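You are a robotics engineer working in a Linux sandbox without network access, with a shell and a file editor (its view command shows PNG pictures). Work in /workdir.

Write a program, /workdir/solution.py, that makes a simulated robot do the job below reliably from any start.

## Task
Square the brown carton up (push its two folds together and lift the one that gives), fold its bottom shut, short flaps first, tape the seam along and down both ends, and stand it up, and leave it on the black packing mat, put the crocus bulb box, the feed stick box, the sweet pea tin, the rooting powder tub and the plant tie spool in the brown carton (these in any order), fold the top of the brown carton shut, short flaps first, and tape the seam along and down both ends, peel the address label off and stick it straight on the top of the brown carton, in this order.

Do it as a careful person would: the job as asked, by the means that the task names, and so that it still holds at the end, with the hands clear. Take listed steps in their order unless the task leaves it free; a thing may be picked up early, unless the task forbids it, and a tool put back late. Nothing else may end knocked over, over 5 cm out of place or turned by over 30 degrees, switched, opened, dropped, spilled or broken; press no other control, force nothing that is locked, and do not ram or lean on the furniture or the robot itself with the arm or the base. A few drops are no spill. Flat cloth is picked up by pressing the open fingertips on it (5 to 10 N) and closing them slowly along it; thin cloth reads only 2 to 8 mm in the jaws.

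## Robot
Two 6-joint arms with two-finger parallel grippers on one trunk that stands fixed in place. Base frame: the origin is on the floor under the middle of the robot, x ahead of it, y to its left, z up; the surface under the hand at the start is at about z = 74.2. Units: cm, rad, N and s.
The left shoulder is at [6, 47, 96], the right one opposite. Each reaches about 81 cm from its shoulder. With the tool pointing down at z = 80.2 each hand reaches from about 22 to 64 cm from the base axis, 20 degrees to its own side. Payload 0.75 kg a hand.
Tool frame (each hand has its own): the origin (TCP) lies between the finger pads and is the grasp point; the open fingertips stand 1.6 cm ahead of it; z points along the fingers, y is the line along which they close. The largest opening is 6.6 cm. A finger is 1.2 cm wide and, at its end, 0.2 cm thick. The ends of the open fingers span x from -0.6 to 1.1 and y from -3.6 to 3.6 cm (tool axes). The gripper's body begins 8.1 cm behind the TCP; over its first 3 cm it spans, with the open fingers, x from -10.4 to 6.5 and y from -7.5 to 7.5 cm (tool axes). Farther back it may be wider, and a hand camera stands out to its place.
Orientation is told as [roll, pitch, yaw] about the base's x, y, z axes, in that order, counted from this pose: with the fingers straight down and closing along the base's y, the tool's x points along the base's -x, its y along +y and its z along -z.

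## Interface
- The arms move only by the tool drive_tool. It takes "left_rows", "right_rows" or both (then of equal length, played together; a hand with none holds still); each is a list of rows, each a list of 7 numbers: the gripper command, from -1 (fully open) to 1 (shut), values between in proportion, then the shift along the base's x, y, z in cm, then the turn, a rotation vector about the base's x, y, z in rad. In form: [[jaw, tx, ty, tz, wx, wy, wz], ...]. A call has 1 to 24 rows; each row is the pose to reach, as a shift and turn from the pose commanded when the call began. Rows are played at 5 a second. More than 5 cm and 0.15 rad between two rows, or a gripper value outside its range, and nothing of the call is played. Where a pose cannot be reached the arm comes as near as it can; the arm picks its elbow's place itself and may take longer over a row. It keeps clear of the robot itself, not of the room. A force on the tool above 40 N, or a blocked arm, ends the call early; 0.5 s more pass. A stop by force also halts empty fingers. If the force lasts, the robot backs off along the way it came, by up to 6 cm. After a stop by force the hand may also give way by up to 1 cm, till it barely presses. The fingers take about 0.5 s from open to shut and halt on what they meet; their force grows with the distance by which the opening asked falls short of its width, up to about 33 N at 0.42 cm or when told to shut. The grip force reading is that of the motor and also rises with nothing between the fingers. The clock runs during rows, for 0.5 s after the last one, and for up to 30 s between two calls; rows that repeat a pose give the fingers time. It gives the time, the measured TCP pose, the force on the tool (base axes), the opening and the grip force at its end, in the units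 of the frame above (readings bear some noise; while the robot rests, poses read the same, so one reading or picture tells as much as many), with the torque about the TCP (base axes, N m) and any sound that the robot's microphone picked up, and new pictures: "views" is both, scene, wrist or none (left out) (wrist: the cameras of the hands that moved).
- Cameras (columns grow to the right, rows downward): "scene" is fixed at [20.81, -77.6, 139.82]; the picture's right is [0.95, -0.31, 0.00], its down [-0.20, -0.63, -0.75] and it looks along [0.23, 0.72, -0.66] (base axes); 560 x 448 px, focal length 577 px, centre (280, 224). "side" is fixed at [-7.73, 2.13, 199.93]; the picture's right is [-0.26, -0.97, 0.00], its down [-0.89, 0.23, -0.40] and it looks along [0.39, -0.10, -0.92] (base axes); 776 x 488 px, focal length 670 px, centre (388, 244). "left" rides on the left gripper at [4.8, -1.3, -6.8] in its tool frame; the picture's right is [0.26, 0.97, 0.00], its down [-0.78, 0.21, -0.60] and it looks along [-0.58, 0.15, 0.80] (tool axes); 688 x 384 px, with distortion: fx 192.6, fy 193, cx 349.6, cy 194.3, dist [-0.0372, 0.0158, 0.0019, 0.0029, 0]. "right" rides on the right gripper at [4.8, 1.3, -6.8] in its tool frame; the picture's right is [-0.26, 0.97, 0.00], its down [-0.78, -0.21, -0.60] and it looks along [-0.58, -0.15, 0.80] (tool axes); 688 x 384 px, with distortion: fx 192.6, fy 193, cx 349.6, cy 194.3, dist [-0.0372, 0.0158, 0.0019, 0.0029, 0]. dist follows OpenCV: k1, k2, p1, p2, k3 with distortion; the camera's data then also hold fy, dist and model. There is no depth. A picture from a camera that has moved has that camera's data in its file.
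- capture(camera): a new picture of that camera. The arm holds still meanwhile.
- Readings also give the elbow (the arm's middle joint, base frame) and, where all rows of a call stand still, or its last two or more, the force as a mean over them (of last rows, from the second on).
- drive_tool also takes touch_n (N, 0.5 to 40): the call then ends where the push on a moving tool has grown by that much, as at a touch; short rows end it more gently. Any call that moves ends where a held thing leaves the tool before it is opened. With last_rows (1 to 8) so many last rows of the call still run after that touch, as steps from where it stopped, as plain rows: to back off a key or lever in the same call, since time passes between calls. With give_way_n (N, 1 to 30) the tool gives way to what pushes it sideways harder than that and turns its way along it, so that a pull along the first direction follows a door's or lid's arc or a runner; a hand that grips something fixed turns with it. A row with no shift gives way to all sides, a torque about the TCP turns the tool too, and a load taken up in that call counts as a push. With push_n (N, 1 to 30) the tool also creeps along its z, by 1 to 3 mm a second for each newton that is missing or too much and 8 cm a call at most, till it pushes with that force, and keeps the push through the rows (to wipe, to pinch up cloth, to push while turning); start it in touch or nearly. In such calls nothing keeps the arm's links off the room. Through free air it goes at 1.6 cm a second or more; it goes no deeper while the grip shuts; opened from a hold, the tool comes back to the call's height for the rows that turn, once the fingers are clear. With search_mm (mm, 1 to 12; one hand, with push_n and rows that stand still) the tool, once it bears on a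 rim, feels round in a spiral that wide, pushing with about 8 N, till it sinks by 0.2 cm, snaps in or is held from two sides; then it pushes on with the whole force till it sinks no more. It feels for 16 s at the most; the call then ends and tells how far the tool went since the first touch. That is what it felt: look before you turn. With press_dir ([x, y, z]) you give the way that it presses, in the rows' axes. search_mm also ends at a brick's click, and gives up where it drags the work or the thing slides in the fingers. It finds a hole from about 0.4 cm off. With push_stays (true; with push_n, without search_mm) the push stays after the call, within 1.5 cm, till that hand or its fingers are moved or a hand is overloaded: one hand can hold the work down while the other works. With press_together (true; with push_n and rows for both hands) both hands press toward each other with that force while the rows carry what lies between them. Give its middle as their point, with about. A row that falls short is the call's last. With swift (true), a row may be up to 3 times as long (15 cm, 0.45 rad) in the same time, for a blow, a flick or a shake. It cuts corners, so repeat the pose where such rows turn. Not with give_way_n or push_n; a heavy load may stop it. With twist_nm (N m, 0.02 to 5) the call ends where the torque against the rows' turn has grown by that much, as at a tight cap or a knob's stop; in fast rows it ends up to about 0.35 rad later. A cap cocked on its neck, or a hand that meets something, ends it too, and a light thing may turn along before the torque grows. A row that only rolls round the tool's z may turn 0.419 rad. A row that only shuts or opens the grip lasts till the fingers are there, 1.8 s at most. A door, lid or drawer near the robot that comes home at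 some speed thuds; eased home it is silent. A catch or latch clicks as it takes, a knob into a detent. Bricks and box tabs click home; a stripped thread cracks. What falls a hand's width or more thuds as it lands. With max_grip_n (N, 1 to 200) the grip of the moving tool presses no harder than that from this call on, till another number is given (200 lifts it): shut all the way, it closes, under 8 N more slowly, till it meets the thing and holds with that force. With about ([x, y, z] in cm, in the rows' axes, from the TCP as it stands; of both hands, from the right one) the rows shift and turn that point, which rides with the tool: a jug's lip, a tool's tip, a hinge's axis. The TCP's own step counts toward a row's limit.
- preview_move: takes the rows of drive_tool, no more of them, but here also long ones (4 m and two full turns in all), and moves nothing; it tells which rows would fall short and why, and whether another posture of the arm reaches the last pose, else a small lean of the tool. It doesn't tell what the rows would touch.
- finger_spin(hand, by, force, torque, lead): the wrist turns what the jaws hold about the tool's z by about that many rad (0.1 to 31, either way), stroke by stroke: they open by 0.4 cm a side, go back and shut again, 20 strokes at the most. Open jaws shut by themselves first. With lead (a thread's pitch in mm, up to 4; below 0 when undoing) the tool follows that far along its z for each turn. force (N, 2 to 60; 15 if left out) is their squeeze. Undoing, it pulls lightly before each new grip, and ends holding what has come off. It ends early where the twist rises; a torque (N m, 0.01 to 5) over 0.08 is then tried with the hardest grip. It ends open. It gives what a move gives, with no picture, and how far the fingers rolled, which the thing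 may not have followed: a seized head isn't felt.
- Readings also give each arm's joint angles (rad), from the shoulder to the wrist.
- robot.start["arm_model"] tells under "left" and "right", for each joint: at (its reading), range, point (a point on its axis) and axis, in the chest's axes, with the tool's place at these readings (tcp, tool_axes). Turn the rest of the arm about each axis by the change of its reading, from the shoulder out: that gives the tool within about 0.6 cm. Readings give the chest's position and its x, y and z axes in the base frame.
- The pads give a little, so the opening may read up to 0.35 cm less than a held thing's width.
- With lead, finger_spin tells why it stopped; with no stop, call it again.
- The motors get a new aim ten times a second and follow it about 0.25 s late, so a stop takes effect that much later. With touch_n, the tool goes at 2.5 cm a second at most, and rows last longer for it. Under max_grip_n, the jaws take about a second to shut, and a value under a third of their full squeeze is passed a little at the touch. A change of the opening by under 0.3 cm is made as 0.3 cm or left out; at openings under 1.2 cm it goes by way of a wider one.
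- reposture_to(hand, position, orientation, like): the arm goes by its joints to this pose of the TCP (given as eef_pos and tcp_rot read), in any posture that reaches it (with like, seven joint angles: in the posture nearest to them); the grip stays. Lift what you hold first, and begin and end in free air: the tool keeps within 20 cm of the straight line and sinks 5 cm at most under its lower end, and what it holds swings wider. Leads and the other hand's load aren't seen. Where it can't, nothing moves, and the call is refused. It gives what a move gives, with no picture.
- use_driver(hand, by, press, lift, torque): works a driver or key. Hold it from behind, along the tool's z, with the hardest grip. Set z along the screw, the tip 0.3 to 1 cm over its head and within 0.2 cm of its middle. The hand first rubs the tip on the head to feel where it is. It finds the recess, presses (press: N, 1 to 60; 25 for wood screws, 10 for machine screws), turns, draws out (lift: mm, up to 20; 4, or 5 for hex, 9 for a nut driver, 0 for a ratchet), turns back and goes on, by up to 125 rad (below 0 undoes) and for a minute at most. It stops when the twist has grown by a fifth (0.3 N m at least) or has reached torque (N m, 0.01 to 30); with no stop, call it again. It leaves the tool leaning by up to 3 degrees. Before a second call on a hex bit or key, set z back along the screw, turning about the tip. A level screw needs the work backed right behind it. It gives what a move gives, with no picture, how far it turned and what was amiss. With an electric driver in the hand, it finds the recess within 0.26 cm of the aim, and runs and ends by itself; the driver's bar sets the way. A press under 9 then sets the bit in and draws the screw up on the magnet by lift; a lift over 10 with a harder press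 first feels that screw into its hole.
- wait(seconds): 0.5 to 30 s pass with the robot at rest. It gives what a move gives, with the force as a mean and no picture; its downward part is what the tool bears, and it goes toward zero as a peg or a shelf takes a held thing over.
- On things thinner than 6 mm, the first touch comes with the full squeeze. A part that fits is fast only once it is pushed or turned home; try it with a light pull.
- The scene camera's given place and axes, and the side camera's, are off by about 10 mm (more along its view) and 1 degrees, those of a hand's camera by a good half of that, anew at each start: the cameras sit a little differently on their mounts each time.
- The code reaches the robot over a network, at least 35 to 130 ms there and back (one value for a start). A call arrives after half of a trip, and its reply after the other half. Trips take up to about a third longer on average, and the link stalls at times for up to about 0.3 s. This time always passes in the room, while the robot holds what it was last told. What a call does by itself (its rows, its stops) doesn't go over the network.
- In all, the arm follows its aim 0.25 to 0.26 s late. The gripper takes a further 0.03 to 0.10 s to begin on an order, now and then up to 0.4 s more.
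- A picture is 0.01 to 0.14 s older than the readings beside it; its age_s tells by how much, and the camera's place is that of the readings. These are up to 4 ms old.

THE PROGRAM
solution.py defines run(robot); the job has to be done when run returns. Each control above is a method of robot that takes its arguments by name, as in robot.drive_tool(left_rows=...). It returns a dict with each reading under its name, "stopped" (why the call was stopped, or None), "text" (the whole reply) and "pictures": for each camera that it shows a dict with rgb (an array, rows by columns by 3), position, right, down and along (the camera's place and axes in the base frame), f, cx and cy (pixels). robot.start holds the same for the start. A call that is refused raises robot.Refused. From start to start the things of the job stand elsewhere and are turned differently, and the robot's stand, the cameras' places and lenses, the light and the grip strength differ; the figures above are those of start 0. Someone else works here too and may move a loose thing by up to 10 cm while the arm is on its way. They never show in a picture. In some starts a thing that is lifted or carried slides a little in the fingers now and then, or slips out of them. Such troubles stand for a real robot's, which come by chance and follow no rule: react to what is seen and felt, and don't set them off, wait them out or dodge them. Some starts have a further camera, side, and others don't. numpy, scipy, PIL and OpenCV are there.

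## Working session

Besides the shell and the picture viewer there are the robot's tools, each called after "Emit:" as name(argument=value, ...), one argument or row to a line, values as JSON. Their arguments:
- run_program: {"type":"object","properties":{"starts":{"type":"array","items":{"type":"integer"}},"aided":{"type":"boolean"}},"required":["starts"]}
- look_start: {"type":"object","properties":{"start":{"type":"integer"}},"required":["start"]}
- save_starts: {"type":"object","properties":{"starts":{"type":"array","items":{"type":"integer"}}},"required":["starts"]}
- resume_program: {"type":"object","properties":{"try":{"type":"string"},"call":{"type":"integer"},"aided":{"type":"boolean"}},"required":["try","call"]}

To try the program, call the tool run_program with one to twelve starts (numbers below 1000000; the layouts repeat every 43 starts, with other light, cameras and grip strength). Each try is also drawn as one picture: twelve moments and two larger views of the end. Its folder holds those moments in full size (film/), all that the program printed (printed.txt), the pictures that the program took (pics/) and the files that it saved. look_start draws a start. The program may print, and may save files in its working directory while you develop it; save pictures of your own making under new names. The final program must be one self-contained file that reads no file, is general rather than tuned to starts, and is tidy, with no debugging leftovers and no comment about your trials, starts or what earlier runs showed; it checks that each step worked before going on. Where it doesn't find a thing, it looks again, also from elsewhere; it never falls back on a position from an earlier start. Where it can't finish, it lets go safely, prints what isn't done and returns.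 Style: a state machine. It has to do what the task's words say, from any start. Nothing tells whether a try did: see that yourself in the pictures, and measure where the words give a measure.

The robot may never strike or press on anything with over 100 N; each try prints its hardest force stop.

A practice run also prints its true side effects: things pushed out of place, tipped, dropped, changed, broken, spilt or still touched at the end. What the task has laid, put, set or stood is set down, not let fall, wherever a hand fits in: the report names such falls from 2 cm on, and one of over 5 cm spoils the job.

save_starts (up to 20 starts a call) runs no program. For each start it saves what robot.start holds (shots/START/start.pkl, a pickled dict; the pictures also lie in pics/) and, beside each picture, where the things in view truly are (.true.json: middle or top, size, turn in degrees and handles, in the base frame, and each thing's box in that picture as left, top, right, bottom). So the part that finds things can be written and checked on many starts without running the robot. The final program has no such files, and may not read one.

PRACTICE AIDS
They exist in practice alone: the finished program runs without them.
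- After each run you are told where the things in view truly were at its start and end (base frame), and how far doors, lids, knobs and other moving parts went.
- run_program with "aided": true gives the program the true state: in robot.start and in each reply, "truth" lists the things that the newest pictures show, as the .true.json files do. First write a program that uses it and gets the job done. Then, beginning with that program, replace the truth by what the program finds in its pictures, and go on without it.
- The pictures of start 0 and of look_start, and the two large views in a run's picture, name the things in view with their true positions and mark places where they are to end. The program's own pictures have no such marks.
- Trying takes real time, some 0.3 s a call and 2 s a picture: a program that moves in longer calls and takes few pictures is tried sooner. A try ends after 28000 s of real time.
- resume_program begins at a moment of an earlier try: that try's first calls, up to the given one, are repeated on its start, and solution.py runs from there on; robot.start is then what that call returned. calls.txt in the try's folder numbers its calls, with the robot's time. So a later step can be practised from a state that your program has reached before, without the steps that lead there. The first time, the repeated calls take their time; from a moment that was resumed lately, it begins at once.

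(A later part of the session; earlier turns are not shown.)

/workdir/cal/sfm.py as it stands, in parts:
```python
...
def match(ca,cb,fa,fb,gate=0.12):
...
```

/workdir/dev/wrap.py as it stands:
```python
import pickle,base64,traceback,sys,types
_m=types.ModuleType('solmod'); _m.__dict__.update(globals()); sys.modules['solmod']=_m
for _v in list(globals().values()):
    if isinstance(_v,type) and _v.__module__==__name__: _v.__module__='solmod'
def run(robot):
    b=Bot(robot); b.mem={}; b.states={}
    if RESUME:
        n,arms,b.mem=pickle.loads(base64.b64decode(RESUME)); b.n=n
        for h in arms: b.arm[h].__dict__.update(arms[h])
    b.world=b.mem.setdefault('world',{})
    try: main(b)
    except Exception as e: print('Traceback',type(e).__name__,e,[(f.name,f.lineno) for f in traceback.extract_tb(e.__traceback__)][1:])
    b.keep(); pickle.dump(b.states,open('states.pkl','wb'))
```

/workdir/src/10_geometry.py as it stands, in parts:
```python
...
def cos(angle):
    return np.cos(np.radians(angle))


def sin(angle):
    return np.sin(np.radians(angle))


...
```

```bash
cd /workdir && diff tmp/70_before_regrip.py src/70_job.py | grep -v '^>' | head -150; cat src/20_arms.py | sed -n 100,277p
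```

```text
15c15
< GUN_ROLL = 5.5                          # by which the handle stays turned in the fingers
---
23c23
<     return frame(azimuth(yaw + 90), azimuth(yaw) * sin(tilt) - Z * cos(tilt)) @ about(X, GUN_ROLL)
---
61a62
672c673
<         lying, upright = frame(-Z, self.gun.axes[:, 0]), gun_tool(CLOSING_YAW, 10)
---
710a712,722
720a733
724a738
728c742
<         check(abs(right.width - 2.1) < 0.3, 'the tape gun sits askew in the hand')
---
731a746
747,753c762,765
<         """A stop for the roller's axle, at a place along the seam and above the carton's rim.
< 
<         On its way over the top the gun swivels a little in the fingers; the hand makes up for that at the far end.
<         """
<         swivel = np.interp(tilt, (36, 58), (0, 2))
<         return (self.carton.at(s, 0.45 + aside + swivel / 4, up),
<                 gun_tool(self.carton.pose[2], tilt) @ about(Y, -swivel), -down * Z)
---
757c769
<         self.robot.sounds = ''
---
760c772
<         return self.robot.sounds.count('rip')
---
765,766c777,779
<         robot.move(right, *[self.on_seam(end * s, up, tilt) for s in (15, 14.2)], step=0.5, touching=True)
<         for s in np.arange(13.9, 10, -0.3):
---
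784,785c797,798
<     def tape_end(self, end, heights, tilt):
<         """Stick the tape to an end wall in one push, for each push twists the gun in the fingers."""
---
787c800
<         carton.pose[:2] += end * (self.feel_end(end, heights[0], tilt) - 12.4) * carton.e[:2]
---
790c803,806
<             return (*self.on_seam(end * 12.4, np.interp(share, (0, 1), heights), tilt, 0, aside)[:2], -end * force * carton.e)
---
792,794c808,812
<         force = self.catch(on_wall, np.arange(3.4, 6.5, 0.6)) if end > 0 else 3.5
<         check(any(self.roll(*[on_wall(force + more + 0.6 * share, 0, share) for share in np.linspace(0, 1, 6)])
<                   for more in (0.5, 1.5, 2.5)), 'the tape does not stick to an end wall')
---
804,805c822,823
<         def steepest(s, tilts):
<             return max(tilts, key=lambda tilt: min(1.0, robot.clearance(right, Goal(*self.on_seam(s, -4.2, tilt)[:2], 0, ROLLER), ['carton'])))
---
808,809c826,828
<         first, last = steepest(15, range(-50, -5, 5)), steepest(-15, range(67, 57, -3))
<         dbg('tilt %d %d' % (first, last))
---
812c831,832
<         self.tape_end(1, (-3.1, 0.6), first)
---
822c842
<         rips += roll((-12.3, 1.4, 30, 6), (-13.6, 1, 36, 5), (-14.4, 0.2, 50), (-14.8, -0.5, last))
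---
824c844
<         self.tape_end(-1, (-0.6, -3.7), last)
---
826c846
<         check('snap' in robot.sounds, 'the tape is not cut')
---
        A stop is (place, axes, force); what is None or left out stays as it was.
        """
        opening = self.opening if opening is None else opening
        old, point, rows = (self.wanted, self.goal[1], self.force), self.point, []
        for stop in stops:
            new = [was if now is None else now for was, now in zip(old, (*stop, None, None))]
            turn = norm(rotvec_of(new[1] @ old[1].T))
            count = int(max((norm(new[0] - old[0]) + turn * norm(point)) / step, turn / 0.1,
                            norm(new[2] - old[2]) / 4) - 1e-6) + 1
            for share in np.arange(1, count + 1) / count:
                place, tool = between(old, new, share)
                rows.append((opening, place - tool @ point, tool, old[2] + (new[2] - old[2]) * share))
            old = new
        return rows

    def commands(self, rows):
        """For each row the pose to command, and the arm's state after it."""
        q, drift, bias, result = self.goal_q, self.drift, self.bias, []
        for opening, p, tool, force in rows:
            last, q = q, self.true.inverse(p, tool, q)
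            if margin(q) < 0:
                raise Unreachable('the %s arm cannot reach %s' % (self.side, p.round()))
            drift = np.clip(drift + (q - last) / 0.0015, -1, 1)
            bias = bias * np.exp(-norm(q - last) / 1.2)
            press = self.true.jacobian(q, self.point)[:3].T @ force / 100 / STIFFNESS
            aim = self.told.forward(q - bias - self.sag(q) + FRICTION[self.side] * drift + press)
            result.append(dict(aim=aim, opening=opening, goal=(p, tool), goal_q=q, drift=drift, bias=bias,
                               force=force))
        return result


class Robot:
    """The two arms, moved in true coordinates."""

    def __init__(self, link):
        self.link = link
        self.left, self.right = self.arms = [Arm(side, link.start) for side in SIGN]
        self.room = {}                  # obstacles by name
        self.rows_per_call = 24
        self.sounds = ''

    def other(self, arm):
        return self.left if arm is self.right else self.right

    def call(self, control, **arguments):
        try:
            reply = getattr(self.link, control)(**arguments)
        except self.link.Refused as refusal:
            reply = self.link.wait(seconds=0.5)
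            for arm in self.arms:
                arm.read(reply)
                arm.restart()
            raise Failed('a call was refused (%s)' % refusal)
        if 'left_eef_pos' in reply:
            for arm in self.arms:
                arm.read(reply)
        self.sounds += str(reply.get('heard') or '')
        return reply

    def play(self, paths, free=()):
        """Play rows on one or both arms. `free` names those that end in free air."""
        length = max(map(len, paths.values()))
        plans = [arm.commands(rows + rows[-1:] * (length - len(rows))) for arm, rows in paths.items()]
        steps, last = [], [arm.aim for arm in paths]
        for states in zip(*plans):
            count = 1 + int(max(max(norm(state['aim'][0] - was[0]) / ROW_SHIFT,
                                    norm(rotvec_of(state['aim'][1] @ was[1].T)) / ROW_TURN)
                                for state, was in zip(states, last)))
            steps += [[dict(state, aim=between(was, state['aim'], k / count)) for state, was in zip(states, last)]
                      for k in range(1, count + 1)]
            last = [state['aim'] for state in states]
        for first in range(0, len(steps), self.rows_per_call):
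            batch = dict(zip(paths, zip(*steps[first:first + self.rows_per_call])))
            reply = self.call('drive_tool', **{arm.side + '_rows': [
                [self.jaw(state['opening']), *(state['aim'][0] - arm.aim[0]).tolist(),
                 *rotvec_of(state['aim'][1] @ arm.aim[1].T).tolist()] for state in states]
                for arm, states in batch.items()})
            for arm, states in batch.items():
                vars(arm).update(states[-1])
            if reply['stopped'] or any('out of reach' in key for key in reply):
                for arm in paths:
                    arm.restart()
                raise Failed('an arm was stopped (%s)' % (reply['stopped'] or 'out of reach'))
        for arm in free:
            arm.learn()

    @staticmethod
    def jaw(opening):
        return float(np.clip(1 - 2 * opening / FULL_WIDTH, -1, 1))

    def move(self, arm, *stops, touching=False, **options):
        """Lead one hand through the stops; see Arm.line."""
        self.play({arm: arm.line(*stops, **options)}, free=() if touching else [arm])

    def move_both(self, stops, touching=False, **options):
        """Lead both hands through their stops, which the function `stops` gives for an arm."""
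        self.play({arm: arm.line(*stops(arm), **options) for arm in self.arms}, free=() if touching else self.arms)

    def shift(self, arm, way, **options):
        self.move(arm, (arm.wanted + way, None, ZERO), **options)

    def settle(self, *arms, within=0.12, times=2):
        """Correct what the arms, in free air, are still off their goals."""
        for _ in range(times):
            off = [arm for arm in arms if norm(arm.at - arm.wanted) > within]
            if off:
                self.play({arm: [(arm.opening, *arm.goal, arm.force)] for arm in off}, free=off)

    def feel(self, arms, way, reach):
        """Lead the hands on in small steps till each, having begun to move, is held back."""
        going = set()
        for _ in range(int(reach / 0.2)):
            before = {arm: arm.at for arm in arms}
            self.play({arm: arm.line((arm.wanted + 0.2 * way,)) for arm in arms})
            progress = {arm: (arm.at - before[arm]) @ way for arm in arms}
            arms = [arm for arm in arms
                    if progress[arm] > 0.07 or (arm.wanted - arm.at) @ way < (0.2 if arm in going else 0.6)]
            going.update(arm for arm in arms if progress[arm] > 0.12)
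            if not arms:
                return
        raise Failed('a hand feels nothing where it should')

    def rise(self, arm, height):
        """Raise a hand by so much in ever smaller steps, so that no joint has to turn back, and let it rest there."""
        level = arm.at[2] + height
        for _ in range(8):
            if level - arm.at[2] > 0.06:
                self.move(arm, (arm.wanted + 0.7 * (level - arm.at[2]) * Z,), touching=True)
        arm.learn()
        arm.goal = arm.p, arm.tool

    def set_opening(self, arm, opening, rows=1):
        arm.opening = opening
        if self.call('drive_tool', **{arm.side + '_rows': [[self.jaw(opening), 0, 0, 0, 0, 0, 0]] * rows})['stopped']:
            arm.restart()

    def wait(self, seconds):
        self.call('wait', seconds=seconds)

    def reposture(self, arm, p, tool, bend):
        """Swing the arm by its joints to a pose, with the wrist bent the given way."""
        q = arm.posture(p, tool, bend)
        aim = arm.told.forward(q - arm.sag(q))
        self.call('reposture_to', hand=arm.side, position=aim[0].tolist(), like=np.insert(q, 2, 0).tolist(),
                  orientation=Rotation.from_matrix(aim[1] @ DOWN).as_euler('xyz').tolist())
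        arm.restart(aim)
        arm.bias = arm.q - q

    def planner(self, arm, opening, other_q=None, skip=()):
        other = self.other(arm)
        other_q = other.goal_q if other_q is None else other_q
        return Planner(arm.true, np.vstack([hand_balls(opening), arm.carried]),
                       [solid for name, solid in self.room.items() if name not in skip],
                       arm_balls(other.true, other_q, np.vstack([hand_balls(other.width), other.carried])))

    def clearance(self, arm, goal, skip=()):
        """How far the arm would be from all obstacles at a goal; far below zero if that is out of reach."""
        q = arm.true.posture(goal.place - goal.tool @ goal.point, goal.tool, arm.bend)
        return -99.0 if q is None else self.planner(arm, goal.opening, skip=skip).clearance([q])[0, :-1].min()

    def travel(self, goals, speed=1.0):
        """Bring hands to {arm: Goal} round all obstacles, together where that is safe."""
        paths, balls = {}, []
        ends = {arm: arm.posture(place - tool @ point, tool) for arm, (place, tool, _, point) in goals.items()}
        for arm in sorted(goals, key=lambda arm: -min(5, self.planner(arm, FULL_WIDTH).clearance([ends[arm]])[0, -1])):
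            opening, arm.point = goals[arm][2:]
            planner = self.planner(arm, max(arm.width, opening), ends[self.other(arm)] if paths else None)
            way = timed(arm.true, planner.route(arm.goal_q, ends[arm]), speed)
            paths[arm] = [(opening, *arm.true.forward(q), ZERO) for q in way]
            balls.append([arm_balls(arm.true, q, planner.hand) for q in way])
        together = False
        if len(balls) == 2:
            gaps = [ball_gap(*(b[min(k, len(b) - 1)] for b in balls)) for k in range(max(map(len, balls)))]
            together = min(gaps) > min(6, gaps[0] - 0.2, gaps[-1] - 0.2)
        for part in [paths] if together else [{arm: rows} for arm, rows in paths.items()]:
            self.play(part, free=part)
```

```bash
cd /workdir && for d in runs/172_*; do echo "$d: $(grep -h -i -E 'fail|again|not ' $d/log.txt | cut -c1-110 | tr '\n' '|')"; done; cat dev2/wrap.py | head -120
```

```text
runs/172_start45: Traceback Failed it did not work in 6 tries [('step', 2122)]|
runs/172_start49: 
runs/172_start51: 
runs/172_start55: 
runs/172_start57: seal: the tape does not stick to an end wall|seal: the tape does not stick to an end wall|seal: the tape does not catch on an end wall|seal: the tape does not stick to an end wall|seal: the tape does not stick to an end wall|seal: the tape does not catch on an end wall|Traceback Failed it did not work in 6 tries [('step', 2122)]|
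runs/172_start59: seal: the tape does not stick to an end wall|
runs/172_start60: pack: the plant tie spool is not where it was|pack: the plant tie spool is not where it was|pack: the plant tie spool is not where it was|pack: the plant tie spool is not where it was|pack: the plant tie spool is not where it was|pack: the plant tie spool is not where it was|Traceback Failed it did not work in 6 tries [('step', 2122)]|
runs/172_start61: put_gun_away: the left arm cannot reach [49. -4. 98.]|seal: the tape does not stick to an end wall|seal: the tape does not stick along the seam|seal: the tape does not stick to an end wall|
runs/172_start62: Traceback Failed it did not work in 6 tries [('step', 2122)]|
runs/172_start63: seal: the tape does not stick along the seam|seal: the tape does not catch on an end wall|
runs/172_start64: seal: the tape gun is not to be seen|seal: the tape gun is not to be seen|seal: the tape gun is not to be seen|seal: the tape gun is not to be seen|seal: the tape gun is not to be seen|Traceback Failed it did not work in 6 tries [('step', 2122)]|
runs/172_start65: 

# ======== development wrapper
import pickle,base64,traceback,sys,types,zlib,time
np.set_printoptions(suppress=True,linewidth=220,precision=1)
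_m=types.ModuleType('solmod'); sys.modules['solmod']=_m
TIMES=[]
class Link:
    def __init__(s,r,n=0):
        s.r=r; s.n=n; s.start=dict(r.start); s.Refused=r.Refused; s.truth=r.start.get('truth') or []; s.clock=r.start['clock']; s.last=r.start; s.known={}
        if not SIDE and 'pictures' in s.start: s.start['pictures']={k:v for k,v in s.start['pictures'].items() if k!='side'}
    def __getattr__(s,name):
        if name.startswith('__'): raise AttributeError(name)
        def f(**kw):
            t0=time.time(); c0=s.clock
            try: rep=getattr(s.r,name)(**kw)
            finally: TIMES.append((s.n+1,name,round(c0,1),round(time.time()-t0,1)))
            s.n+=1; s.clock=rep.get('clock',s.clock)
            if 'left_eef_pos' in rep: s.last=rep
            s.truth=rep.get('truth') or s.truth
            watch(s)
            if rep.get('stopped'): print('  #%d STOP'%s.n,str(rep['stopped'])[:110])
            for k in rep:
                if 'out of reach' in k: print('  #%d REACH'%s.n,k[:5],str(rep[k])[:150])
            if rep.get('heard'): print('  #%d heard'%s.n,str(rep['heard']).replace('rip, ','r')[:80])
            return rep
        return f
    def __reduce__(s): return (int,())
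MOVERS=('centre_flat_carton','press_folds','bend_over','stand_on_top','turn_over','swing_round','slide_over')
def watch(s):
    fs=[f.name for f in traceback.extract_stack()[2:-2]]; fs=[f for f in fs if hasattr(Job,f) or f in ('travel','settle','set_opening')]; fs=[f for f in fs if f!='step']
    held=JOB.in_hand[1].name if 'JOB' in globals() and JOB.in_hand else '?'
    for t in s.truth:
        n=t['name']
        if 'centre' not in t or 'carton ' in n: continue
        p=vec(*t['centre'],t.get('yaw',0),t.get('tilt',0)); q=s.known.get(n)
        if q is None: s.known[n]=p; continue
        d=p-q; d[3]=wrap(d[3])
        if norm(d[:3])>0.9 or abs(d[3])>6 or abs(d[4])>8:
            s.known[n]=p
            inside=hasattr(JOB.carton,'rim') and n!='brown carton' and norm(p[:2]-JOB.carton.pose[:2])<9 and 'set_down' not in fs
            if held in n or inside or (n=='brown carton' and any(f in MOVERS for f in fs) and 'travel' not in fs) or ('label' in n and 'put_label_on' in fs): continue
            print('  #%d MOVED'%s.n,n,'by',d,'in','>'.join(fs[-3:]))
def T(name):
    for t in LINK.truth:
        if t['name']==name: return t
def carton_truth():
    o=[]
    for t in LINK.truth:
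        n=t['name']
        if n=='brown carton': o.append('_%s y%.0f t%.0f'%(vec(*t['centre']),t['yaw'],t['tilt']))
        elif 'now' in t and (not FLAPS or 'wall' in n or FLAPS in n): o.append('%s%d'%(''.join(w[0] for w in n.split()[2:]),t['now']))
    return ' '.join(sorted(o))
def dbg(tag='',*cams):
    for c in cams: LINK.capture(camera=c)
    if QUIET: return
    print('#%d'%LINK.n,tag,*['%s%s F%s w%.1f'%(a.side[0],a.at-a.wanted,np.round(LINK.last[a.side+'_contact_force']).astype(int),a.width) for a in JOB.robot.arms if a.side[0] in ARMS],carton_truth())
def good_dbg(tag,arm,thing,*cams):
    if QUIET>1: return
    for c in cams[:0 if QUIET else 9]: LINK.capture(camera=c)
    t=T(thing.name); c=JOB.carton; s=''
    if t:
        d=vec(*t['centre'])-arm.at; s='rel%s z%.1f yaw%.0f tilt%.0f'%(d,t['centre'][2],t['yaw'],t['tilt'])
        if hasattr(c,'rim'): k=vec(*t['centre'])-c.at(); s+=' sn%s'%vec(k@c.e,k@c.n)
    print('#%d'%LINK.n,tag,arm.side[0],arm.at-arm.wanted,'w%.2f'%arm.width,s)
def gun_dbg(carton,cam='right'):
    if QUIET: return
    LINK.capture(camera='scene'); LINK.capture(camera=cam); R=JOB.right; e,n,c=carton.e,carton.n,carton.at(); d=R.at-c; g=T('red tape gun'); tr=''
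    if g:
        v=vec(*g['handles'][0])-g['centre']; th=np.degrees(np.arctan2(-v@e,v[2]))-10.2; p=g['centre']+gun_tool(carton.pose[2],th)@vec(14.15,5.05,0)-c; w=unit(v); side=np.degrees(np.arcsin(w@n)); tr=vec(p@e,p@n-15*(w@n),p[2],th,side,g['yaw'],g['tilt'])
        open('gun.txt','a').write(repr((LINK.n,g,T('brown carton'),R.p.tolist(),R.tool.tolist(),carton.pose.tolist(),carton.rim))+'\n')
        if T('brown carton'):
            t=T('brown carton'); ee=azimuth(t['yaw']); cc=vec(*t['centre'])-7.67*np.cross(Z,ee)*(1 if carton.rim<90 else -1); ee=ee*np.sign(ee@e); k=c+tr[0]*e+tr[1]*n-cc; tr=vec(k@ee,k@np.cross(Z,ee),*tr[2:5])
    print('#%d'%LINK.n,vec(d@e,d@n,d[2]),'rel',tr,'F',np.round(np.array(LINK.last['right_contact_force'])@carton.axes).astype(int),'w%.2f'%R.width,true_carton(carton))
def true_carton(carton):
    t=T('brown carton')
    if not t: return ''
    e=azimuth(t['yaw']); c=vec(*t['centre'])-7.67*np.cross(Z,e)*(1 if carton.rim<90 else -1); d=c-carton.at()
    return 'carton off %s'%vec(d@carton.e,d@carton.n,wrap(t['yaw']-carton.pose[2],180))
def overlay(views,shapes,name):
    ims=[]
    for v in views:
        im=v.rgb[:,:,::-1].copy(); im[~v.open]=im[~v.open]*0.7+np.array([60,0,0]); pts=[]
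        for faces in shapes:
            for P in faces[0]:
                for a,b in zip(P,np.roll(P,1,0)):
                    L=a+(b-a)*np.linspace(0,1,8)[:,None]; L=L[v.homogeneous(L)[:,2]>1]
                    if len(L)>1:
                        uv=v.pixels(L); uv=uv[np.abs(uv).max(1)<3000]; pts.append(uv)
                        if len(uv)>1: cv2.polylines(im,[(uv*16).astype(np.int32)],False,(0,0,255),1,cv2.LINE_AA,4)
        c=np.median(np.vstack(pts),0) if pts else np.array([300,200]); x=int(np.clip(c[0]-190,0,im.shape[1]-380)); y=int(np.clip(c[1]-170,0,im.shape[0]-340))
        ims.append(im[y:y+340,x:x+380])
    cv2.imwrite(name,np.hstack(ims))
_track=Thing.track
def track(s,views,guess=None,spread=1.0,**k):
    g=vec(*(s.pose if guess is None else guess)); _r=s.refine; Q=[]
    def refine(*a,**kw): Q.append(_r(*a,**kw)); return Q[-1]
    s.refine=refine
    try: ok=_track(s,views,guess,spread,**k)
    finally: del s.refine
    if STATE!='survey':
        p,q=Q[-1]; print('#%d see %s'%(LINK.n,s.name),p,'q%.1f'%q,'moved %.1f'%norm((p-g)[:2]),(true_carton(s) if hasattr(s,'rim') else '')+carton_truth() if s.name=='carton' else T(s.name) and (T(s.name)['centre'],T(s.name).get('yaw'),T(s.name).get('tilt')))
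        overlay(views,s.shapes(p[None]),'fit%03d_%s.png'%(LINK.n,s.name.split()[0]))
        if DUMP:
            for v in views: v.colours=None
            pickle.dump((views,s,g,p,LINK.truth),open('fit%03d.pkl'%LINK.n,'wb'))
    return ok
Thing.track=track
_m.__dict__.update(globals())
for _v in list(globals().values()):
    if isinstance(_v,type) and _v.__module__==__name__: _v.__module__='solmod'
def key_of(rep): return tuple(np.round([rep['clock'],*rep['left_eef_pos'],*rep['right_eef_pos']],1))
def run(robot):
    global LINK,JOB,STATE
    stdout=sys.stdout; sys.stdout=open('log.txt','w',buffering=1)
    states={}; LINK=Link(robot); STATE='survey'; t0=time.time()
    if robot.start['clock']>0.5:
        key=min(RESUME,key=lambda k:sum(abs(a-b)*w for a,b,w in zip(k,key_of(robot.start),[0.1]+[1]*6)))
        assert abs(key[0]-robot.start['clock'])<15,'wrong call'
        LINK.n,STATE,JOB=pickle.loads(zlib.decompress(base64.b64decode(RESUME[key]))); JOB.robot.link=LINK; vars(JOB).setdefault('gun_home',None); STATE=FIRST or STATE
    else: JOB=Job(LINK)
```

```bash
cd /workdir && sed -n 330,470p src/70_job.py; sed -n 860,965p src/70_job.py
```

```text
        def on_edge(angle, force=0.0, up=0.0):
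            edge = hinge + FLAP * (Z * cos(angle) - out * sin(angle))
            return edge + 2.5 * (out * cos(24) - Z * sin(24)) + up * Z, tool(42), -force * (Z + 0.2 * out)

        robot.travel({right: Goal(*on_edge(angle - 5, 0, 3)[:2], FULL_WIDTH, TIP - 3.5 * Y * np.sign(upright[:, 1] @ out))})
        robot.move(right, on_edge(angle, 0, 1))
        robot.move(right, on_edge(angle), on_edge(angle + 2, 3.5),
                   *[on_edge(step, np.interp(step, (20, 40), (7, 4.2))) for step in np.arange(angle + 12, 62, 8)],
                   *[(hinge - 5.4 * out + up * Z, tool(lean), -4.9 * Z) for up, lean in ((1.5, 29), (0.7, 10), (0.1, 0))],
                   (hinge - 4.2 * out - 3 * Z, about(np.cross(Z, upright[:, 0]), 10) @ upright), step=1, touching=True)
        robot.set_opening(right, 1.7)
        dbg('pinched')
        robot.wait(5)
        robot.set_opening(right, 5.5)
        robot.shift(right, 12 * Z)

    def seal(self):
        """Fold the long flaps down, hold them, and tape the seam."""
        carton = self.carton
        if self.attempt:
            carton.flaps[2:] = 20
            self.straighten()
            carton.flaps[2:] = np.clip(carton.flaps_seen[2:] - 15, SPLAYED, 20)
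        self.fold_long_flaps()
        carton.flaps[2] = 70
        self.locate(carton, [self.right])
        check(carton.flaps_seen[2] > 62, 'a long flap has sprung up')
        carton.flaps[2] = 90
        self.note(carton)
        self.take_gun()
        self.tape_seam()
        return 'put_gun_away'

    def put_gun_away(self):
        if self.in_hand:
            self.robot.move(self.left, (None, None, ZERO), (self.left.wanted + 6 * self.carton.n + 5 * Z,))
            self.put_gun_back()
        return 'turn_over' if self.carton.rim == UPTURNED_RIM else 'slide_over'

    def fold_long_flaps(self):
        """Push the flaps down in turn, the other hand steadying the carton; then the left one holds both."""
        robot, left, right, carton = self.robot, self.left, self.right, self.carton
        e, n = carton.e, carton.n
        tools = {left: leaning(0.64 * n - 0.77 * e, 50, -0.77 * n - 0.64 * e) @ about(Z, -20), right: leaning(-n, 24, -n)}
        first = {left: carton.flaps[2], right: carton.flaps[3]}

        def on_flap(arm, angle, force=0.0, up=0.0, back=0.0, lever=5.8):
            out, late = -SIGN[arm.side] * n, np.clip((angle - 40) / 45, 0, 1)
            along, lever = (3.7, lever - 0.2 * late) if arm is right else (0.5 - 0.8 * late, lever - 0.7 * late)
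            place = (carton.at(along, 0, 0.35 + up) + (7.7 + back) * out
                     + lever * (Z * cos(angle) - out * sin(angle)) + 0.5 * (out * cos(angle) + Z * sin(angle)))
            return place, tools[arm], -force * (out * cos(angle - 20 + 20 * late) + Z * sin(angle - 20 + 20 * late))

        def pushing(arm):
            forces = (2, 6, 7, 12) if arm is right else (2, 8, 9, 12)
            return [(angle, np.interp(angle, (first[arm], max(first[arm], 0) + 15, 60, 90), forces))
                    for angle in np.linspace(first[arm], 90, 16)]

        def steadying(force=0.0, back=0.0):
            return on_flap(left, first[left], 0, 0, back, 2)[0] + e, tools[left], -force * n

        robot.travel({arm: Goal(*on_flap(arm, first[arm] - 10, 0, 3, 3)[:2], opening)
                      for arm, opening in ((right, FULL_WIDTH), (left, 0))})
        robot.move_both(lambda arm: [steadying(0, 2) if arm is left else on_flap(right, first[right], 0, 0, 2)])
        robot.move_both(lambda arm: [steadying(force * np.interp(angle, (30, 85), (0.7, 0.15))) if arm is left else
                                     on_flap(right, angle, force) for angle, force in [(first[right], 0)] + pushing(right)],
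                        touching=True)
        dbg('right down')
        carton.pose[:2] += n[:2] * np.clip((left.at - left.wanted) @ n, -2.5, 2.5)
        robot.move(left, steadying(0, 1), on_flap(left, first[left], 0, 0, 1),
                   *[on_flap(left, *step) for step in pushing(left)], touching=True)
        dbg('down')
        robot.move(left, *[on_flap(left, *step) for step in ((88, 8), (86, 4), (80, 0), (70, 0, 0.5), (60, 0, 1, 1), (50, 0, 2, 2))])
        robot.move(left, (carton.at(-5, 2, 7), leaning(-e, 48, -Z)), opening=FULL_WIDTH)
        robot.move(left, (carton.at(-5, 1, 3), None, -2 * Z), (carton.at(-5, 0, 0.55), None, -16 * Z), step=1, touching=True)
        robot.move(right, (None, None, ZERO), (right.wanted + 5 * Z - 3 * n,))
        dbg('held')
        carton.flaps[:] = 90
        self.note(carton)

    def turn_over(self):
        """Take the carton by two opposite corners, roll it over in the air and stand it on its taped bottom."""
        robot, carton = self.robot, self.carton
        self.locate(carton)
        start, end = carton.at(0, 0, -6.7), at_height(self.spot, MAT_Z + 7)
        top = vec(min(start[0], end[0], 38) - 1, (start[1] + end[1]) / 2, 94.5)
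        over = about(carton.e - carton.n, 180) @ carton.axes
        landed = about(Z, CLOSING_YAW - carton.pose[2]) @ over

        def at_corner(arm, middle, axes, pitch, force=10.0, out=0.0):
            e, n, up = axes.T
            corner, inward = SIGN[arm.side] * (HALF_LENGTH * e - HALF_WIDTH * n), SIGN[arm.side] * unit(n - e)
            return (middle + corner + inward * (3.3 - out - 0.6 * abs(sin(pitch))),
                    frame(inward * cos(pitch) - up * sin(pitch), up), -force * unit(corner))

        def hold(steps, **options):
            robot.move_both(lambda arm: [at_corner(arm, *step) for step in steps], touching=True, step=9, **options)

        robot.travel({arm: Goal(*at_corner(arm, start, carton.axes, 30, 0, 6)[:2]) for arm in robot.arms})
        robot.settle(*robot.arms)
        hold([(start, carton.axes, 30, 0, out) for out in (4, 2, 1.2, 0.6, 0.2)]
             + [(start, carton.axes, 30, force) for force in (2, 5, 8, 10, 10)])
        span = norm(self.left.at - self.right.at)
        dbg('held %.2f' % span)
        hold([(start + (top - start) * [t * t, t * t, t], carton.axes, 30 - 20 * t) for t in np.linspace(0, 1, 9)]
             + [(top, about(carton.e - carton.n, angle) @ carton.axes, 10 * cos(angle)) for angle in range(5, 181, 5)])
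        dbg('rolled %.2f' % norm(self.left.at - self.right.at))
        hold([(end + (top - end) * [t * t, t * t, t], between((end, landed), (top, over), t)[1], 28 * t - 38)
              for t in np.linspace(1, 0.04, 13)] + [(end - down * Z, landed, -38) for down in (0, 0.4, 0.8, 0.8)])
        dbg('landed %.2f' % norm(self.left.at - self.right.at))
        hold([(end + up * Z, landed, -38, force, out)
              for force, out, up in ((5, 0, -0.4), (0, 0, 0), (0, 1, 0), (0, 3, 0), (0, 5, 1), (0, 7, 4), (0, 8, 8), (0, 8, 12))])
        self.carton = Carton(UPRIGHT_RIM, (*end[:2], CLOSING_YAW + 90, 0, 0, 0, 0, 0))
        self.note(self.carton)
        return 'open_top'

    def open_top(self):
        """Bend the long top flaps outward, to make way for the hand."""
        robot, carton = self.robot, self.carton
        self.locate(carton)

        def in_flap(arm, angle, force=0.0, up=0.0):
            out = -SIGN[arm.side] * carton.n
            face = out * cos(angle) - Z * sin(angle)
            return (carton.at(0, 0, up) + 7.5 * out + 5.5 * (out * sin(angle) + Z * cos(angle)) - 0.6 * face,
                    leaning(out, 40, out), force * face)

        robot.travel({arm: Goal(*in_flap(arm, -25, 0, 6)[:2], 0) for arm in robot.arms})
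        robot.settle(*robot.arms)
        robot.move_both(lambda arm: [in_flap(arm, -25), in_flap(arm, -10, 1)]
                        + [in_flap(arm, angle, 2) for angle in np.linspace(0, 75, 9)], touching=True, step=1.5)
        dbg('splayed')
        robot.wait(2)
        robot.move_both(lambda arm: [in_flap(arm, 55, 0, 1), in_flap(arm, 20, 0, 3), in_flap(arm, 20, 0, 9)], step=2)
        carton.flaps[2:] = SPLAYED
        self.note(carton)
        self.locate(carton)
        check(carton.flaps_seen[2:].mean() < -15, 'the long top flaps are still in the way')
        return 'swing_round'

        self.bend_right_wrist(-1)
        ahead = label.axes[:, 0]
        pinch = at_height(label.centre - 3.6 * ahead, label.base + label.size[2] - 0.15)
        tool = max((label_tool(label.pose[2], dip) for dip in (22, 28, 34)),
                   key=lambda tool: min(0.8, robot.clearance(right, Goal(pinch - 2 * ahead, tool, 3), ['feeder', 'label'])))
        robot.travel({right: Goal(pinch - 5 * ahead + Z, tool, 3), left: self.on_label(3, 8, 8, 0)})
        robot.move(right, (pinch - 2.5 * ahead,), step=1.5)
        robot.settle(right)
        robot.move(right, (pinch,), step=0.7, touching=True)
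        robot.set_opening(right, 0, rows=2)
        good_dbg('pinched', right, label, 'right')
        robot.move(right, *[(pinch - back * ahead + up * Z,) for back, up in ((6, 6), (10, 9), (10, 14))], step=0.8)
        good_dbg('peeled', right, label, 'right', 'scene')
        right.carried = LABEL_BALLS
        robot.travel({right: Goal(carton.at(-1.5, 0, 12), label_tool(carton.pose[2]), 0)}, speed=0.5)
        robot.move(right, (carton.at(-1.5, 0, 8.4),), step=1.5)
        robot.settle(right)
        good_dbg('over', right, label, 'right', 'left')
        check(not label.track(self.eyes.look('scene')), 'the label is still on its feeder')
        robot.rows_per_call = 8
        robot.move(right, *[(carton.at(s, 0, up),) for s, up in ((-1.5, 5.4), (-2.6, 3.4), (-3.4, 1.6))], step=0.7)
        good_dbg('laid', right, label, 'left')
        robot.move(left, self.on_label(3, 0, 2.5)[:2])
        robot.move(left, (carton.at(3, 0, 0.5),), (None, None, -8 * Z), step=1, touching=True)
        robot.set_opening(right, 1.3, rows=2)
        right.empty_hand()
        robot.move(right, (carton.at(-8.4, 0, 1.6),), step=0.6, touching=True)
        robot.move(right, (carton.at(-12, 0, 8),), (carton.at(-14, -5, 14),))
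        good_dbg('out', right, label, 'left')
        label.pose, label.base = carton.pose[:3].copy(), carton.rim + 0.4 - label.size[2]
        return 'press_label'

    def on_label(self, s, n, up, opening=3.2):
        carton = self.carton
        return Goal(carton.at(s, n, up), leaning(carton.n, 42, -carton.n), opening)

    def press_label(self):
        """Dab the label down all over with the left fingertips."""
        robot, left, carton, label = self.robot, self.left, self.carton, self.label
        robot.move(left, (None, None, ZERO), (left.wanted + 2 * Z,))
        robot.move(left, self.on_label(3, 0, 3)[:2], opening=3.2)
        before = label.centre
        for along, across in product((3.2, -3.2), (0, 2.7, -2.7)):
            place = at_height(before, carton.rim + 0.5) + label.axes @ vec(along, across, 0)
            robot.move(left, (place + 2 * Z,), (place,), (None, None, -8 * Z), step=1.5, touching=True)
            robot.move(left, (None, None, ZERO), (place + 2.5 * Z,), step=1.5)
            good_dbg('dab', left, label)
        self.locate(label, [left])
        check(norm(label.centre - before) < 1.3, 'the label is not pressed down all over')
        check(abs(wrap(label.pose[2] - carton.pose[2], 180)) < 8, 'the label is not straight')
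        return 'done'

    # ------------------------------------------------------------------------ troubles

    def draw_back(self, arm):
        """Bring a hand out of touch, the way it came and up."""
        with suppress(Failed):
            self.robot.move(arm, (None, None, ZERO), touching=True)
        if arm.width > 0.2 and not (self.in_hand and self.in_hand[0] is arm):
            self.robot.set_opening(arm, max(arm.width, 4))
        for way in (2 * Z - arm.tool[:, 2], Z, -arm.tool[:, 2]):
            try:
                return self.robot.shift(arm, unit(way) * np.clip(97 - arm.wanted[2], 0.1, 12), step=1.5)
            except Failed:
                continue

    def free_hands(self):
        """Draw the hands back, and put what one of them holds back where it was."""
        for arm in self.right, self.left:
            self.draw_back(arm)
        if self.in_hand:
            arm, thing, taken = self.in_hand
            if thing is self.gun and arm.width > 1:
                self.put_gun_back()
            elif arm.width > 1:
                self.set_down(*taken, width=arm.width)
            self.in_hand = None
            arm.empty_hand()
            self.note(thing)
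        if self.label.base == TABLE_Z:
            self.bend_right_wrist(1)
            self.park(self.left, self.right)
            for arm in self.robot.arms:
                self.robot.reposture(arm, arm.p + Z, arm.tool, 1)

    def step(self, state):
        """Run a state and give the next one. After a trouble, free the hands and try again."""
        for self.attempt in range(TRIES):
            try:
                return getattr(self, state)()
            except Failed as trouble:
                print('%s: %s' % (state, trouble))
            for _ in range(2):
                with suppress(Failed):
                    self.free_hands()
                    break
        raise Failed('it did not work in %d tries' % TRIES)


def run(robot):
    job, state = Job(robot), 'survey'
    try:
        while state != 'done':
            state = job.step(state)
    except (Failed, robot.Refused) as trouble:
        print('Not done: %s and all after it (%s).' % (state.replace('_', ' '), trouble))
```

```bash
cd /workdir && ls -d runs/1[6-9]* | tr '\n' ' '; cat > tmp/g3.py <<'E'
import numpy as np,re,sys,glob
az=lambda a: np.array([np.cos(np.radians(a)),np.sin(np.radians(a)),0])
for run in sys.argv[1:]:
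  for d in sorted(glob.glob('runs/%s_*'%run)):
    try: L=open(d+'/gun.txt').readlines()
    except: continue
    heard={}
    for l in open(d+'/log.txt'):
        m=re.match(r' *#(\d+) heard (.*)',l)
        if m: heard[int(m[1])]=m[2]
    prev=0; print('\n--',d[5:],end=' ')
    for l in L:
        n,g,c,p,tool,pose,rim=eval(l); tool=np.array(tool); p=np.array(p)
        h=(np.array(g['handles'][0])-p)@tool; cc=(np.array(g['centre'])-p)@tool; dd=cc-h
        lean=np.degrees((dd[2]-0.23)/9.35)
        k=p+tool@[18.6,3.36,-0.8]-np.r_[pose[:2],rim]; s=k@az(pose[2])
        hh=''.join(v.replace('rip','r').replace('snap','S').replace(', ','') for q,v in heard.items() if prev<q<=n)
        if n-prev>25: print('\n   h%s'%h.round(1),end=' '); hh=''
        prev=n
        ph=('N' if s>0 else 'F') if (abs(s)>11.5 and abs(s)<13.3 and k[2]<1 or (s>10 and k[2]<1.2)) else 'T' if abs(s)<10 and k[2]<2.15 else '.'
        print('%s%+.0f%s'%(ph,lean,hh),end=' ')
E
python3 tmp/g3.py 16{0..9} 17{0,1,3,4,5,6,7,8,9} 18{0..9} 19{0..4}
```

```text
runs/160_start48 runs/161_start52 runs/162_start54 runs/163_start54 runs/164_start52 runs/165_start56 runs/166_start54 runs/167_start54 runs/168_start52 runs/169_start44 runs/170_start48 runs/171_start44 runs/172_start45 runs/172_start49 runs/172_start51 runs/172_start55 runs/172_start57 runs/172_start59 runs/172_start60 runs/172_start61 runs/172_start62 runs/172_start63 runs/172_start64 runs/172_start65 runs/173_start57 runs/174_start61 runs/175_start57 runs/176_start57 runs/177_start64 runs/178_start64 runs/179_start57 runs/180_start57 runs/181_start57 runs/182_start57 runs/183_start57 runs/184_start57 runs/185_start64 runs/186_start61 runs/187_start57 runs/188_start64 runs/189_start57 runs/190_start64 runs/191_start57 runs/192_start64 runs/193_start57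 runs/194_start64 
-- 160_start48 
   h[-4.8 -0.4 -0.7] N-1 N-0rr T-0rr T-1rrr .-1r F-2r F-2r 
-- 161_start52 
   h[-4.4 -0.2 -0.4] N-1 N+0rr T-1rr T-1rrr .-0r .-1r F-2r 
-- 162_start54 
   h[-4.5 -0.3 -1.3] T+3 T+1 T+0r T+0r T-0r T-1 T-2 T-1 T-2 T-2 T-3 
-- 163_start54 
   h[-4.6 -0.1 -1.1] N+3 N+5 N+8 N+9 
-- 164_start52 
   h[-4.4 -0.1 -0.6] N+4 N+5r T+4 T+5S .+4 
-- 165_start56 
   h[-4.4 -0.4 -0.2] N-1 N-1r T-1rrr T-1rrr .-1r F-2r F-3r 
-- 167_start54 
   h[-4.5 -0.3 -1.4] N+2 N+2r T-0rrr T+0rrr .-1r F-1r F-2r 
-- 168_start52 
   h[-4.7  0.  -0.3] N-1 N-1r T-1rrr T-1rrr .-1r F-2r F-2r 
-- 169_start44 
   h[-4.4 -0.1 -1. ] N+0 N+1r T-0rr T-1rrr .-2r F-3r F-3r 
-- 170_start48 
   h[-4.7 -0.6 -0.9] N-0 N+0r T-1rrr T-1rrrr .-1r F-1r F-2r 
-- 173_start57 
   h[-4.5  0.6 -0.8] N+4 N+6 N+6 N+9 N+9 N+10 
-- 174_start61 
   h[-4.6 -0.3 -1.2] N+1 N+1r T-0rr T-1rrr .-1r F-1r F-1rr 
-- 176_start57 
   h[-4.1  0.3 -0.7] N+1 N+1 N+0 N+1r N+2r N+1 .+3 T-0r T-1rr T-2rrr .-2r F-2 F-2 F-3 F-3 F-3 F-3r .-5r F-5 .-1S 
-- 177_start64 
   h[-4.4 -0.1 -1.3] N+2 N+2 N+2r N+2 .+2 T+1r T-1rr T-3rrrr .-3r F-6 F-14 F-13 F-15 F-15 F-16 F-15 F-16 F-15 F-15 F-16 F-16 .-16 F-15 F-16 F-16 F-16 F-16 F-16 .-16 F-15 
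-- 178_start64 
   h[-4.6 -0.1 -1.1] N+1 N+1 N+0 N+0r N+0r N+0 .+0 T+0r T-0r T-1rrrr .-1r F-1r F-1 .-1S 
-- 179_start57 
   h[-4.1  0.4 -0.5] N+1 N-0 N+0 N+1r N+1 N+3r N+3 .+8 T+6 T+6 T+6 T+7Sr T+1 T+3 
-- 182_start57 
   h[-4.1  0.4 -0.3] N-2 N-2 N-2 N-2 N-2r N-2 N-3r N-2 .+5 T+5 T+5 T+8 T+8 T+3 T+4 
-- 183_start57 
   h[-4.   0.3 -0.8] N-2 N-2 N-2 N-2 N-2r N-2r N-2 .-0 T-1r T-2rr T-2rrr .-1r F-4r F-4 .+1S 
-- 184_start57 
   h[-4.2  0.4 -0. ] N-5 N-6 N-5 N-5r N-7 N-7 .+1 T-1Sr T-1rr T-2rrr .-3r F-3 F-4 .-3 
   h[-4.2  0.4 -0.3] N-2 N-3 N-3 N-3r N-3r N-3 .-2 T-2r T-2rr T-2rrr .-2r F-3 F-3r F-3 .+1S 
-- 185_start64 
   h[-4.9 -0.  -0.7] N-3 N-3 N-3 N-4 N-4r N-4r N-4 .-3 T-4r T-4rr T-4rrr .-5r F-5 F-7r F-7 .-7S 
-- 186_start61 
   h[-4.5 -0.1 -2. ] N-1 N-1r N-2r N-1 .-1 T-2r T-2rr T-2rrrr .-2r F-4rr F-4 .-4S 
-- 191_start57 
   h[-4.2  0.4 -0.3] N-1 N-2 N-2 N-1r N-1 N-1 .+2 T+0 T+0 T+1Sr T-1rr T-2rrrr .-3r F-4rr F-4 .-3S 
   h[-3.9  0.4 -2. ] N-0 N+0 N-0r N-0 N+0 .+1 T-1Sr T-2rr T-3rrrr .-3r F-7r F-7 F-7 
   h[-4.   0.4 -1.3] N-2 N-2 N-2 N-2r N-3 N-2 .-2 T-3Sr T-4 T-5S .-5 
   h[-3.9  0.4 -1.5] N-1 N-1 N-1 N-1r N-1 N-2 .-1 T-2Sr T-4r T-5S .-4 
   h[-3.8  0.4 -1.9] N+1 N+1 N+0r N+1 N+0 .+2 T+1Sr T-2rr T-3rrrr .-3r F-9r F-9 .-8S 
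   h[-4.   0.3 -1.3] N-2 N-2 N-2r N-3 N-3 .-2 T-3Sr T-3rr T-3rrrr .-3r F-9 F-10 F-11 
-- 192_start64 
   h[-4.5 -0.1 -2. ] N-3 N-2 N-3 N-3r N-3 N-3 .-3 T-4 T-3 T-4 T-3 T-5Sr T-6rr T-7rrrr .-7r F-9rr F-9 .-9S 
   h[-4.3  0.1 -1.6] N-4 N-4 N-4r N-4r N-5 .-5 T-5r T-6rr T-6rrrr .-6r F-7rrr F-7 .-6S 
-- 193_start57 
   h[-3.9  0.5 -1.1] N-4 N-3 N-3 N-3r N-7r N-7 .-5 T-5 T-5 T-4 T-4 T-9r T-10 T-9S .-8 
-- 194_start64 
   h[-4.6  0.  -1. ] N-7 N-7 N-7 N-7 N-7 N-7 N-8r N-9 N-10 N-9 
```

```bash
cd /workdir && grep -h inhand runs/19[1-4]*/log.txt runs/18[3-6]*/log.txt; head -2 runs/194*/gun.txt | cut -c1-600; grep -v heard runs/194*/log.txt | head -30
```

```text
#189 inhand h[-4.8  0.3 -0.2] c[ 4.5 -1.3 -0.2] lean -1.6 w2.20 roll 10.5
#191 inhand h[-4.2  0.4 -0.3] c[ 5.1 -1.4 -0.3] lean -1.6 w2.20
#308 inhand h[-4.3  0.2 -2. ] c[ 5.1 -1.5 -1.6] lean 0.9 w1.74 roll 10.5
#310 inhand h[-3.8  0.4 -2. ] c[ 5.5 -1.4 -1.8] lean 0.0 w1.74
#417 inhand h[-4.5  0.2 -1.3] c[ 4.8 -1.6 -1.1] lean -0.4 w1.86 roll 10.5
#421 inhand h[-4.   0.4 -1.3] c[ 5.3 -1.5 -1.3] lean -2.0 w1.86
#518 inhand h[-4.5  0.3 -1.4] c[ 4.8 -1.6 -1.1] lean 0.3 w1.86 roll 10.5
#522 inhand h[-4.   0.4 -1.3] c[ 5.4 -1.5 -1.3] lean -1.4 w1.86
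#620 inhand h[-4.3  0.2 -1.9] c[ 5.  -1.4 -1.4] lean 1.5 w1.74 roll 10.5
#624 inhand h[-3.8  0.3 -2. ] c[ 5.5 -1.4 -1.6] lean 0.8 w1.77
#733 inhand h[-4.5  0.3 -1.1] c[ 4.8 -1.5 -1.1] lean -1.4 w1.86 roll 10.5
#736 inhand h[-4.1  0.3 -1.3] c[ 5.2 -1.5 -1.3] lean -1.8 w1.86
#613 inhand h[-4.3 -0.  -2. ] c[ 5.  -1.9 -2.3] lean -3.0 w1.83 roll 10.5
#617 inhand h[-4.5 -0.1 -2. ] c[ 4.8 -2.  -2.2] lean -2.6 w1.83
#743 inhand h[-4.2  0.2 -1.6] c[ 5.1 -1.7 -2.1] lean -4.7 w1.88 roll 10.5
#745 inhand h[-4.4  0.1 -1.6] c[ 4.9 -1.8 -2.1] lean -4.4 w1.88
#189 inhand h[-4.6  0.3 -1.1] c[ 4.7 -1.4 -1.3] lean -2.8 w1.86 roll 10.5
#191 inhand h[-4.   0.4 -1. ] c[ 5.2 -1.4 -1.5] lean -3.9 w1.86
#613 inhand h[-4.5  0.1 -0.9] c[ 4.8 -1.7 -2. ] lean -7.6 w2.07 roll 10.5
#617 inhand h[-4.7 -0.  -1. ] c[ 4.7 -1.7 -1.8] lean -6.6 w2.07
#189 inhand h[-4.6  0.2 -0.8] c[ 4.7 -1.5 -0.8] lean -1.4 w1.92 roll 10.5
#193 inhand h[-4.1  0.3 -0.8] c[ 5.3 -1.5 -1. ] lean -2.4 w1.92
#189 inhand h[-4.8  0.3  0.1] c[ 4.5 -1.5 -0.5] lean -5.0 w2.17 roll 10.5
#192 inhand h[-4.3  0.4  0. ] c[ 5.  -1.4 -0.6] lean -5.5 w2.17
#304 inhand h[-4.7  0.3 -0.2] c[ 4.6 -1.7 -0.3] lean -1.9 w2.11 roll 10.5
#307 inhand h[-4.2  0.3 -0.3] c[ 5.1 -1.5 -0.5] lean -2.7 w2.11
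#613 inhand h[-4.7  0.  -0.6] c[ 4.6 -1.7 -1.1] lean -4.5 w2.19 roll 10.5
#615 inhand h[-4.9 -0.  -0.7] c[ 4.4 -1.9 -1. ] lean -3.6 w2.17
#696 inhand h[-4.5 -0.1 -2.1] c[ 4.9 -1.8 -2. ] lean -1.0 w1.83 roll 10.5
#700 inhand h[-4.5 -0.1 -2.1] c[ 4.8 -1.9 -2. ] lean -0.7 w1.83
(629, {'name': 'red tape gun', 'centre': [53.6, -27.6, 92.0], 'size': [30.7, 12.5, 5.8], 'yaw': 142.0, 'tilt': 85, 'foot_top_z': [75.2, 108.7], 'handles': [[55.7, -28.8, 101.1]]}, {'name': 'brown carton', 'centre': [31.9, -16.2, 79.4], 'size': [22.0, 10.1, 0.4], 'yaw': 133.0, 'tilt': 90, 'foot_top_z': [74.4, 84.5]}, [55.073994828078355, -26.68304457688519, 96.97285726630683], [[-0.28223211423185973, -0.6670962564006805, 0.6894400759982068], [0.31110606484521086, 0.6161751632481284, 0.7235614587667518], [-0.9075009917971116, 0.41870126927481377, 0.03363327214110693]], [37.5969615044355, -11.112
(632, {'name': 'red tape gun', 'centre': [53.5, -27.4, 91.9], 'size': [30.7, 12.5, 5.8], 'yaw': 143.0, 'tilt': 85, 'foot_top_z': [75.2, 108.6], 'handles': [[55.7, -28.6, 101.1]]}, {'name': 'brown carton', 'centre': [31.9, -16.2, 79.4], 'size': [22.0, 10.1, 0.4], 'yaw': 133.0, 'tilt': 90, 'foot_top_z': [74.4, 84.5]}, [54.91802131755543, -26.46778445050061, 96.88192044794272], [[-0.2961144157797475, -0.6672202017454246, 0.6834716198571927], [0.3157285474980045, 0.6069642328580952, 0.7293215369957098], [-0.9014608904784601, 0.4317541226366914, 0.03092960594643092]], [37.5969615044355, -11.1123290
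== #585 t973 r0 x_seal
  #588 MOVED brown carton by [-0.7 -0.8  0.   1.   0. ] in seal>fold_long_flaps
#588 right down l[-0.6 -0.3 -0.1] F[ 4 -3  0] w0.0 r[-0.3 -0.4 -0.4] F[2 3 8] w6.6 _[ 31.9 -16.2  79.4] y133 t90 btf-20 bw92 fbf90 ftf90 lbf89 ltf95 lw87 rtf92
#589 down l[-1.5 -0.4 -0.7] F[ 0 -2 12] w0.0 r[-0.3 -0.5 -0.4] F[1 4 8] w6.6 _[ 31.9 -16.2  79.4] y133 t90 bbf90 btf90 bw92 ftf90 lbf89 ltf95 lw87 rtf92 rw87
#593 held l[0.4 0.2 0.2] F[-2  5 14] w6.6 r[-0.1 -0.  -0.1] F[ 4  5 -1] w6.6 _[ 31.9 -16.2  79.4] y133 t90 bbf90 btf90 bw92 fbf90 ftf90 ltf95 rbf89 rtf92 rw87
#598 see carton [ 37.4 -10.9 -47.1  -4.5  90.   90.  136.   90. ] q1.8 moved 0.5 carton off [0.2 0.  0.1]_[ 31.9 -16.2  79.4] y133 t90 btf90 bw92 ftf90 ltf95 lw87 rtf92 rw87
#602 see tape gun [ 57.2 -40.1   5.8] q1.7 moved 0.2 None
#607 gun l[0.4 0.1 0.2] F[-2  2 13] w6.6 r[ 0.1 -0.1  0. ] F[3 3 2] w2.7 _[ 31.9 -16.2  79.4] y133 t90 btf90 bw92 ftf90 ltf95 lw87 rtf92 rw87
#613 up l[ 0.3 -0.   0.2] F[-1  1 14] w6.6 r[-0.3 -0.1 -0.6] F[ -1   1 -10] w2.1 _[ 31.9 -16.2  79.4] y133 t90 btf90 bw92 ftf90 ltf95 lw87 rtf92 rw87
#613 inhand h[-4.5  0.1 -0.9] c[ 4.8 -1.7 -2. ] lean -7.6 w2.07 roll 10.5
#614 tilt -25 74 66 l[ 0.3 -0.   0.2] F[-1  1 14] w6.6 r[-0.3 -0.1 -0.6] F[ -1   1 -10] w2.1 _[ 31.9 -16.2  79.4] y133 t90 btf90 bw92 ftf90 ltf95 lw87 rtf92 rw87
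#617 inhand h[-4.7 -0.  -1. ] c[ 4.7 -1.7 -1.8] lean -6.6 w2.07
#lags 12.099999999999994 [-1 -1  0  1  0  1  6]
#629 [12.5  1.3 -3.1] rel [ 12.7  -0.7  -3.4 -24.4   4.4] F [ 2  3 -4] w2.07 carton off [-0.2  0.   0.1]
#632 [12.   1.1 -3.1] rel [ 12.4  -0.7  -3.4 -24.7   4.8] F [ 5  4 -6] w2.07 carton off [-0.2  0.   0.1]
#635 [12.   1.2 -3. ] rel [ 12.3  -0.6  -3.4 -25.1   4.4] F [ 5  3 -5] w2.07 carton off [-0.2  0.   0.1]
#638 [12.   1.2 -3. ] rel [ 12.5  -0.7  -3.5 -24.4   4.4] F [ 6  4 -7] w2.07 carton off [-0.2  0.   0.1]
#641 [11.8  1.1 -2.9] rel [ 12.3  -0.7  -3.5 -25.1   4.4] F [ 6  3 -5] w2.08 carton off [-0.2  0.   0.1]
#644 [11.7  1.1 -2.9] rel [ 12.3  -0.7  -3.5 -25.1   4.4] F [ 7  4 -7] w2.08 carton off [-0.2  0.   0.1]
#647 [11.4  1.  -2.9] rel [ 12.3  -1.1  -3.6 -24.7   5.6] F [ 6  2 -4] w2.10 carton off [-0.2  0.   0.1]
#650 [10.6  1.   0.9] rel [ 12.4  -1.3  -0.4 -22.9   7.3] F [ 4  0 -8] w2.08 carton off [-0.2  0.   0.1]
#653 [10.4  1.1  1. ] rel [ 12.4  -1.4  -0.4 -22.5   7.7] F [  4  -1 -10] w2.10 carton off [-0.2  0.   0.1]
#656 [10.1  1.   0.9] rel [ 12.4  -1.4  -0.8 -21.7   7.7] F [  5  -1 -11] w2.11 carton off [-0.2  0.   0.1]
FAILED the tape does not stick to an end wall
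end #665 t1068 real 84
```

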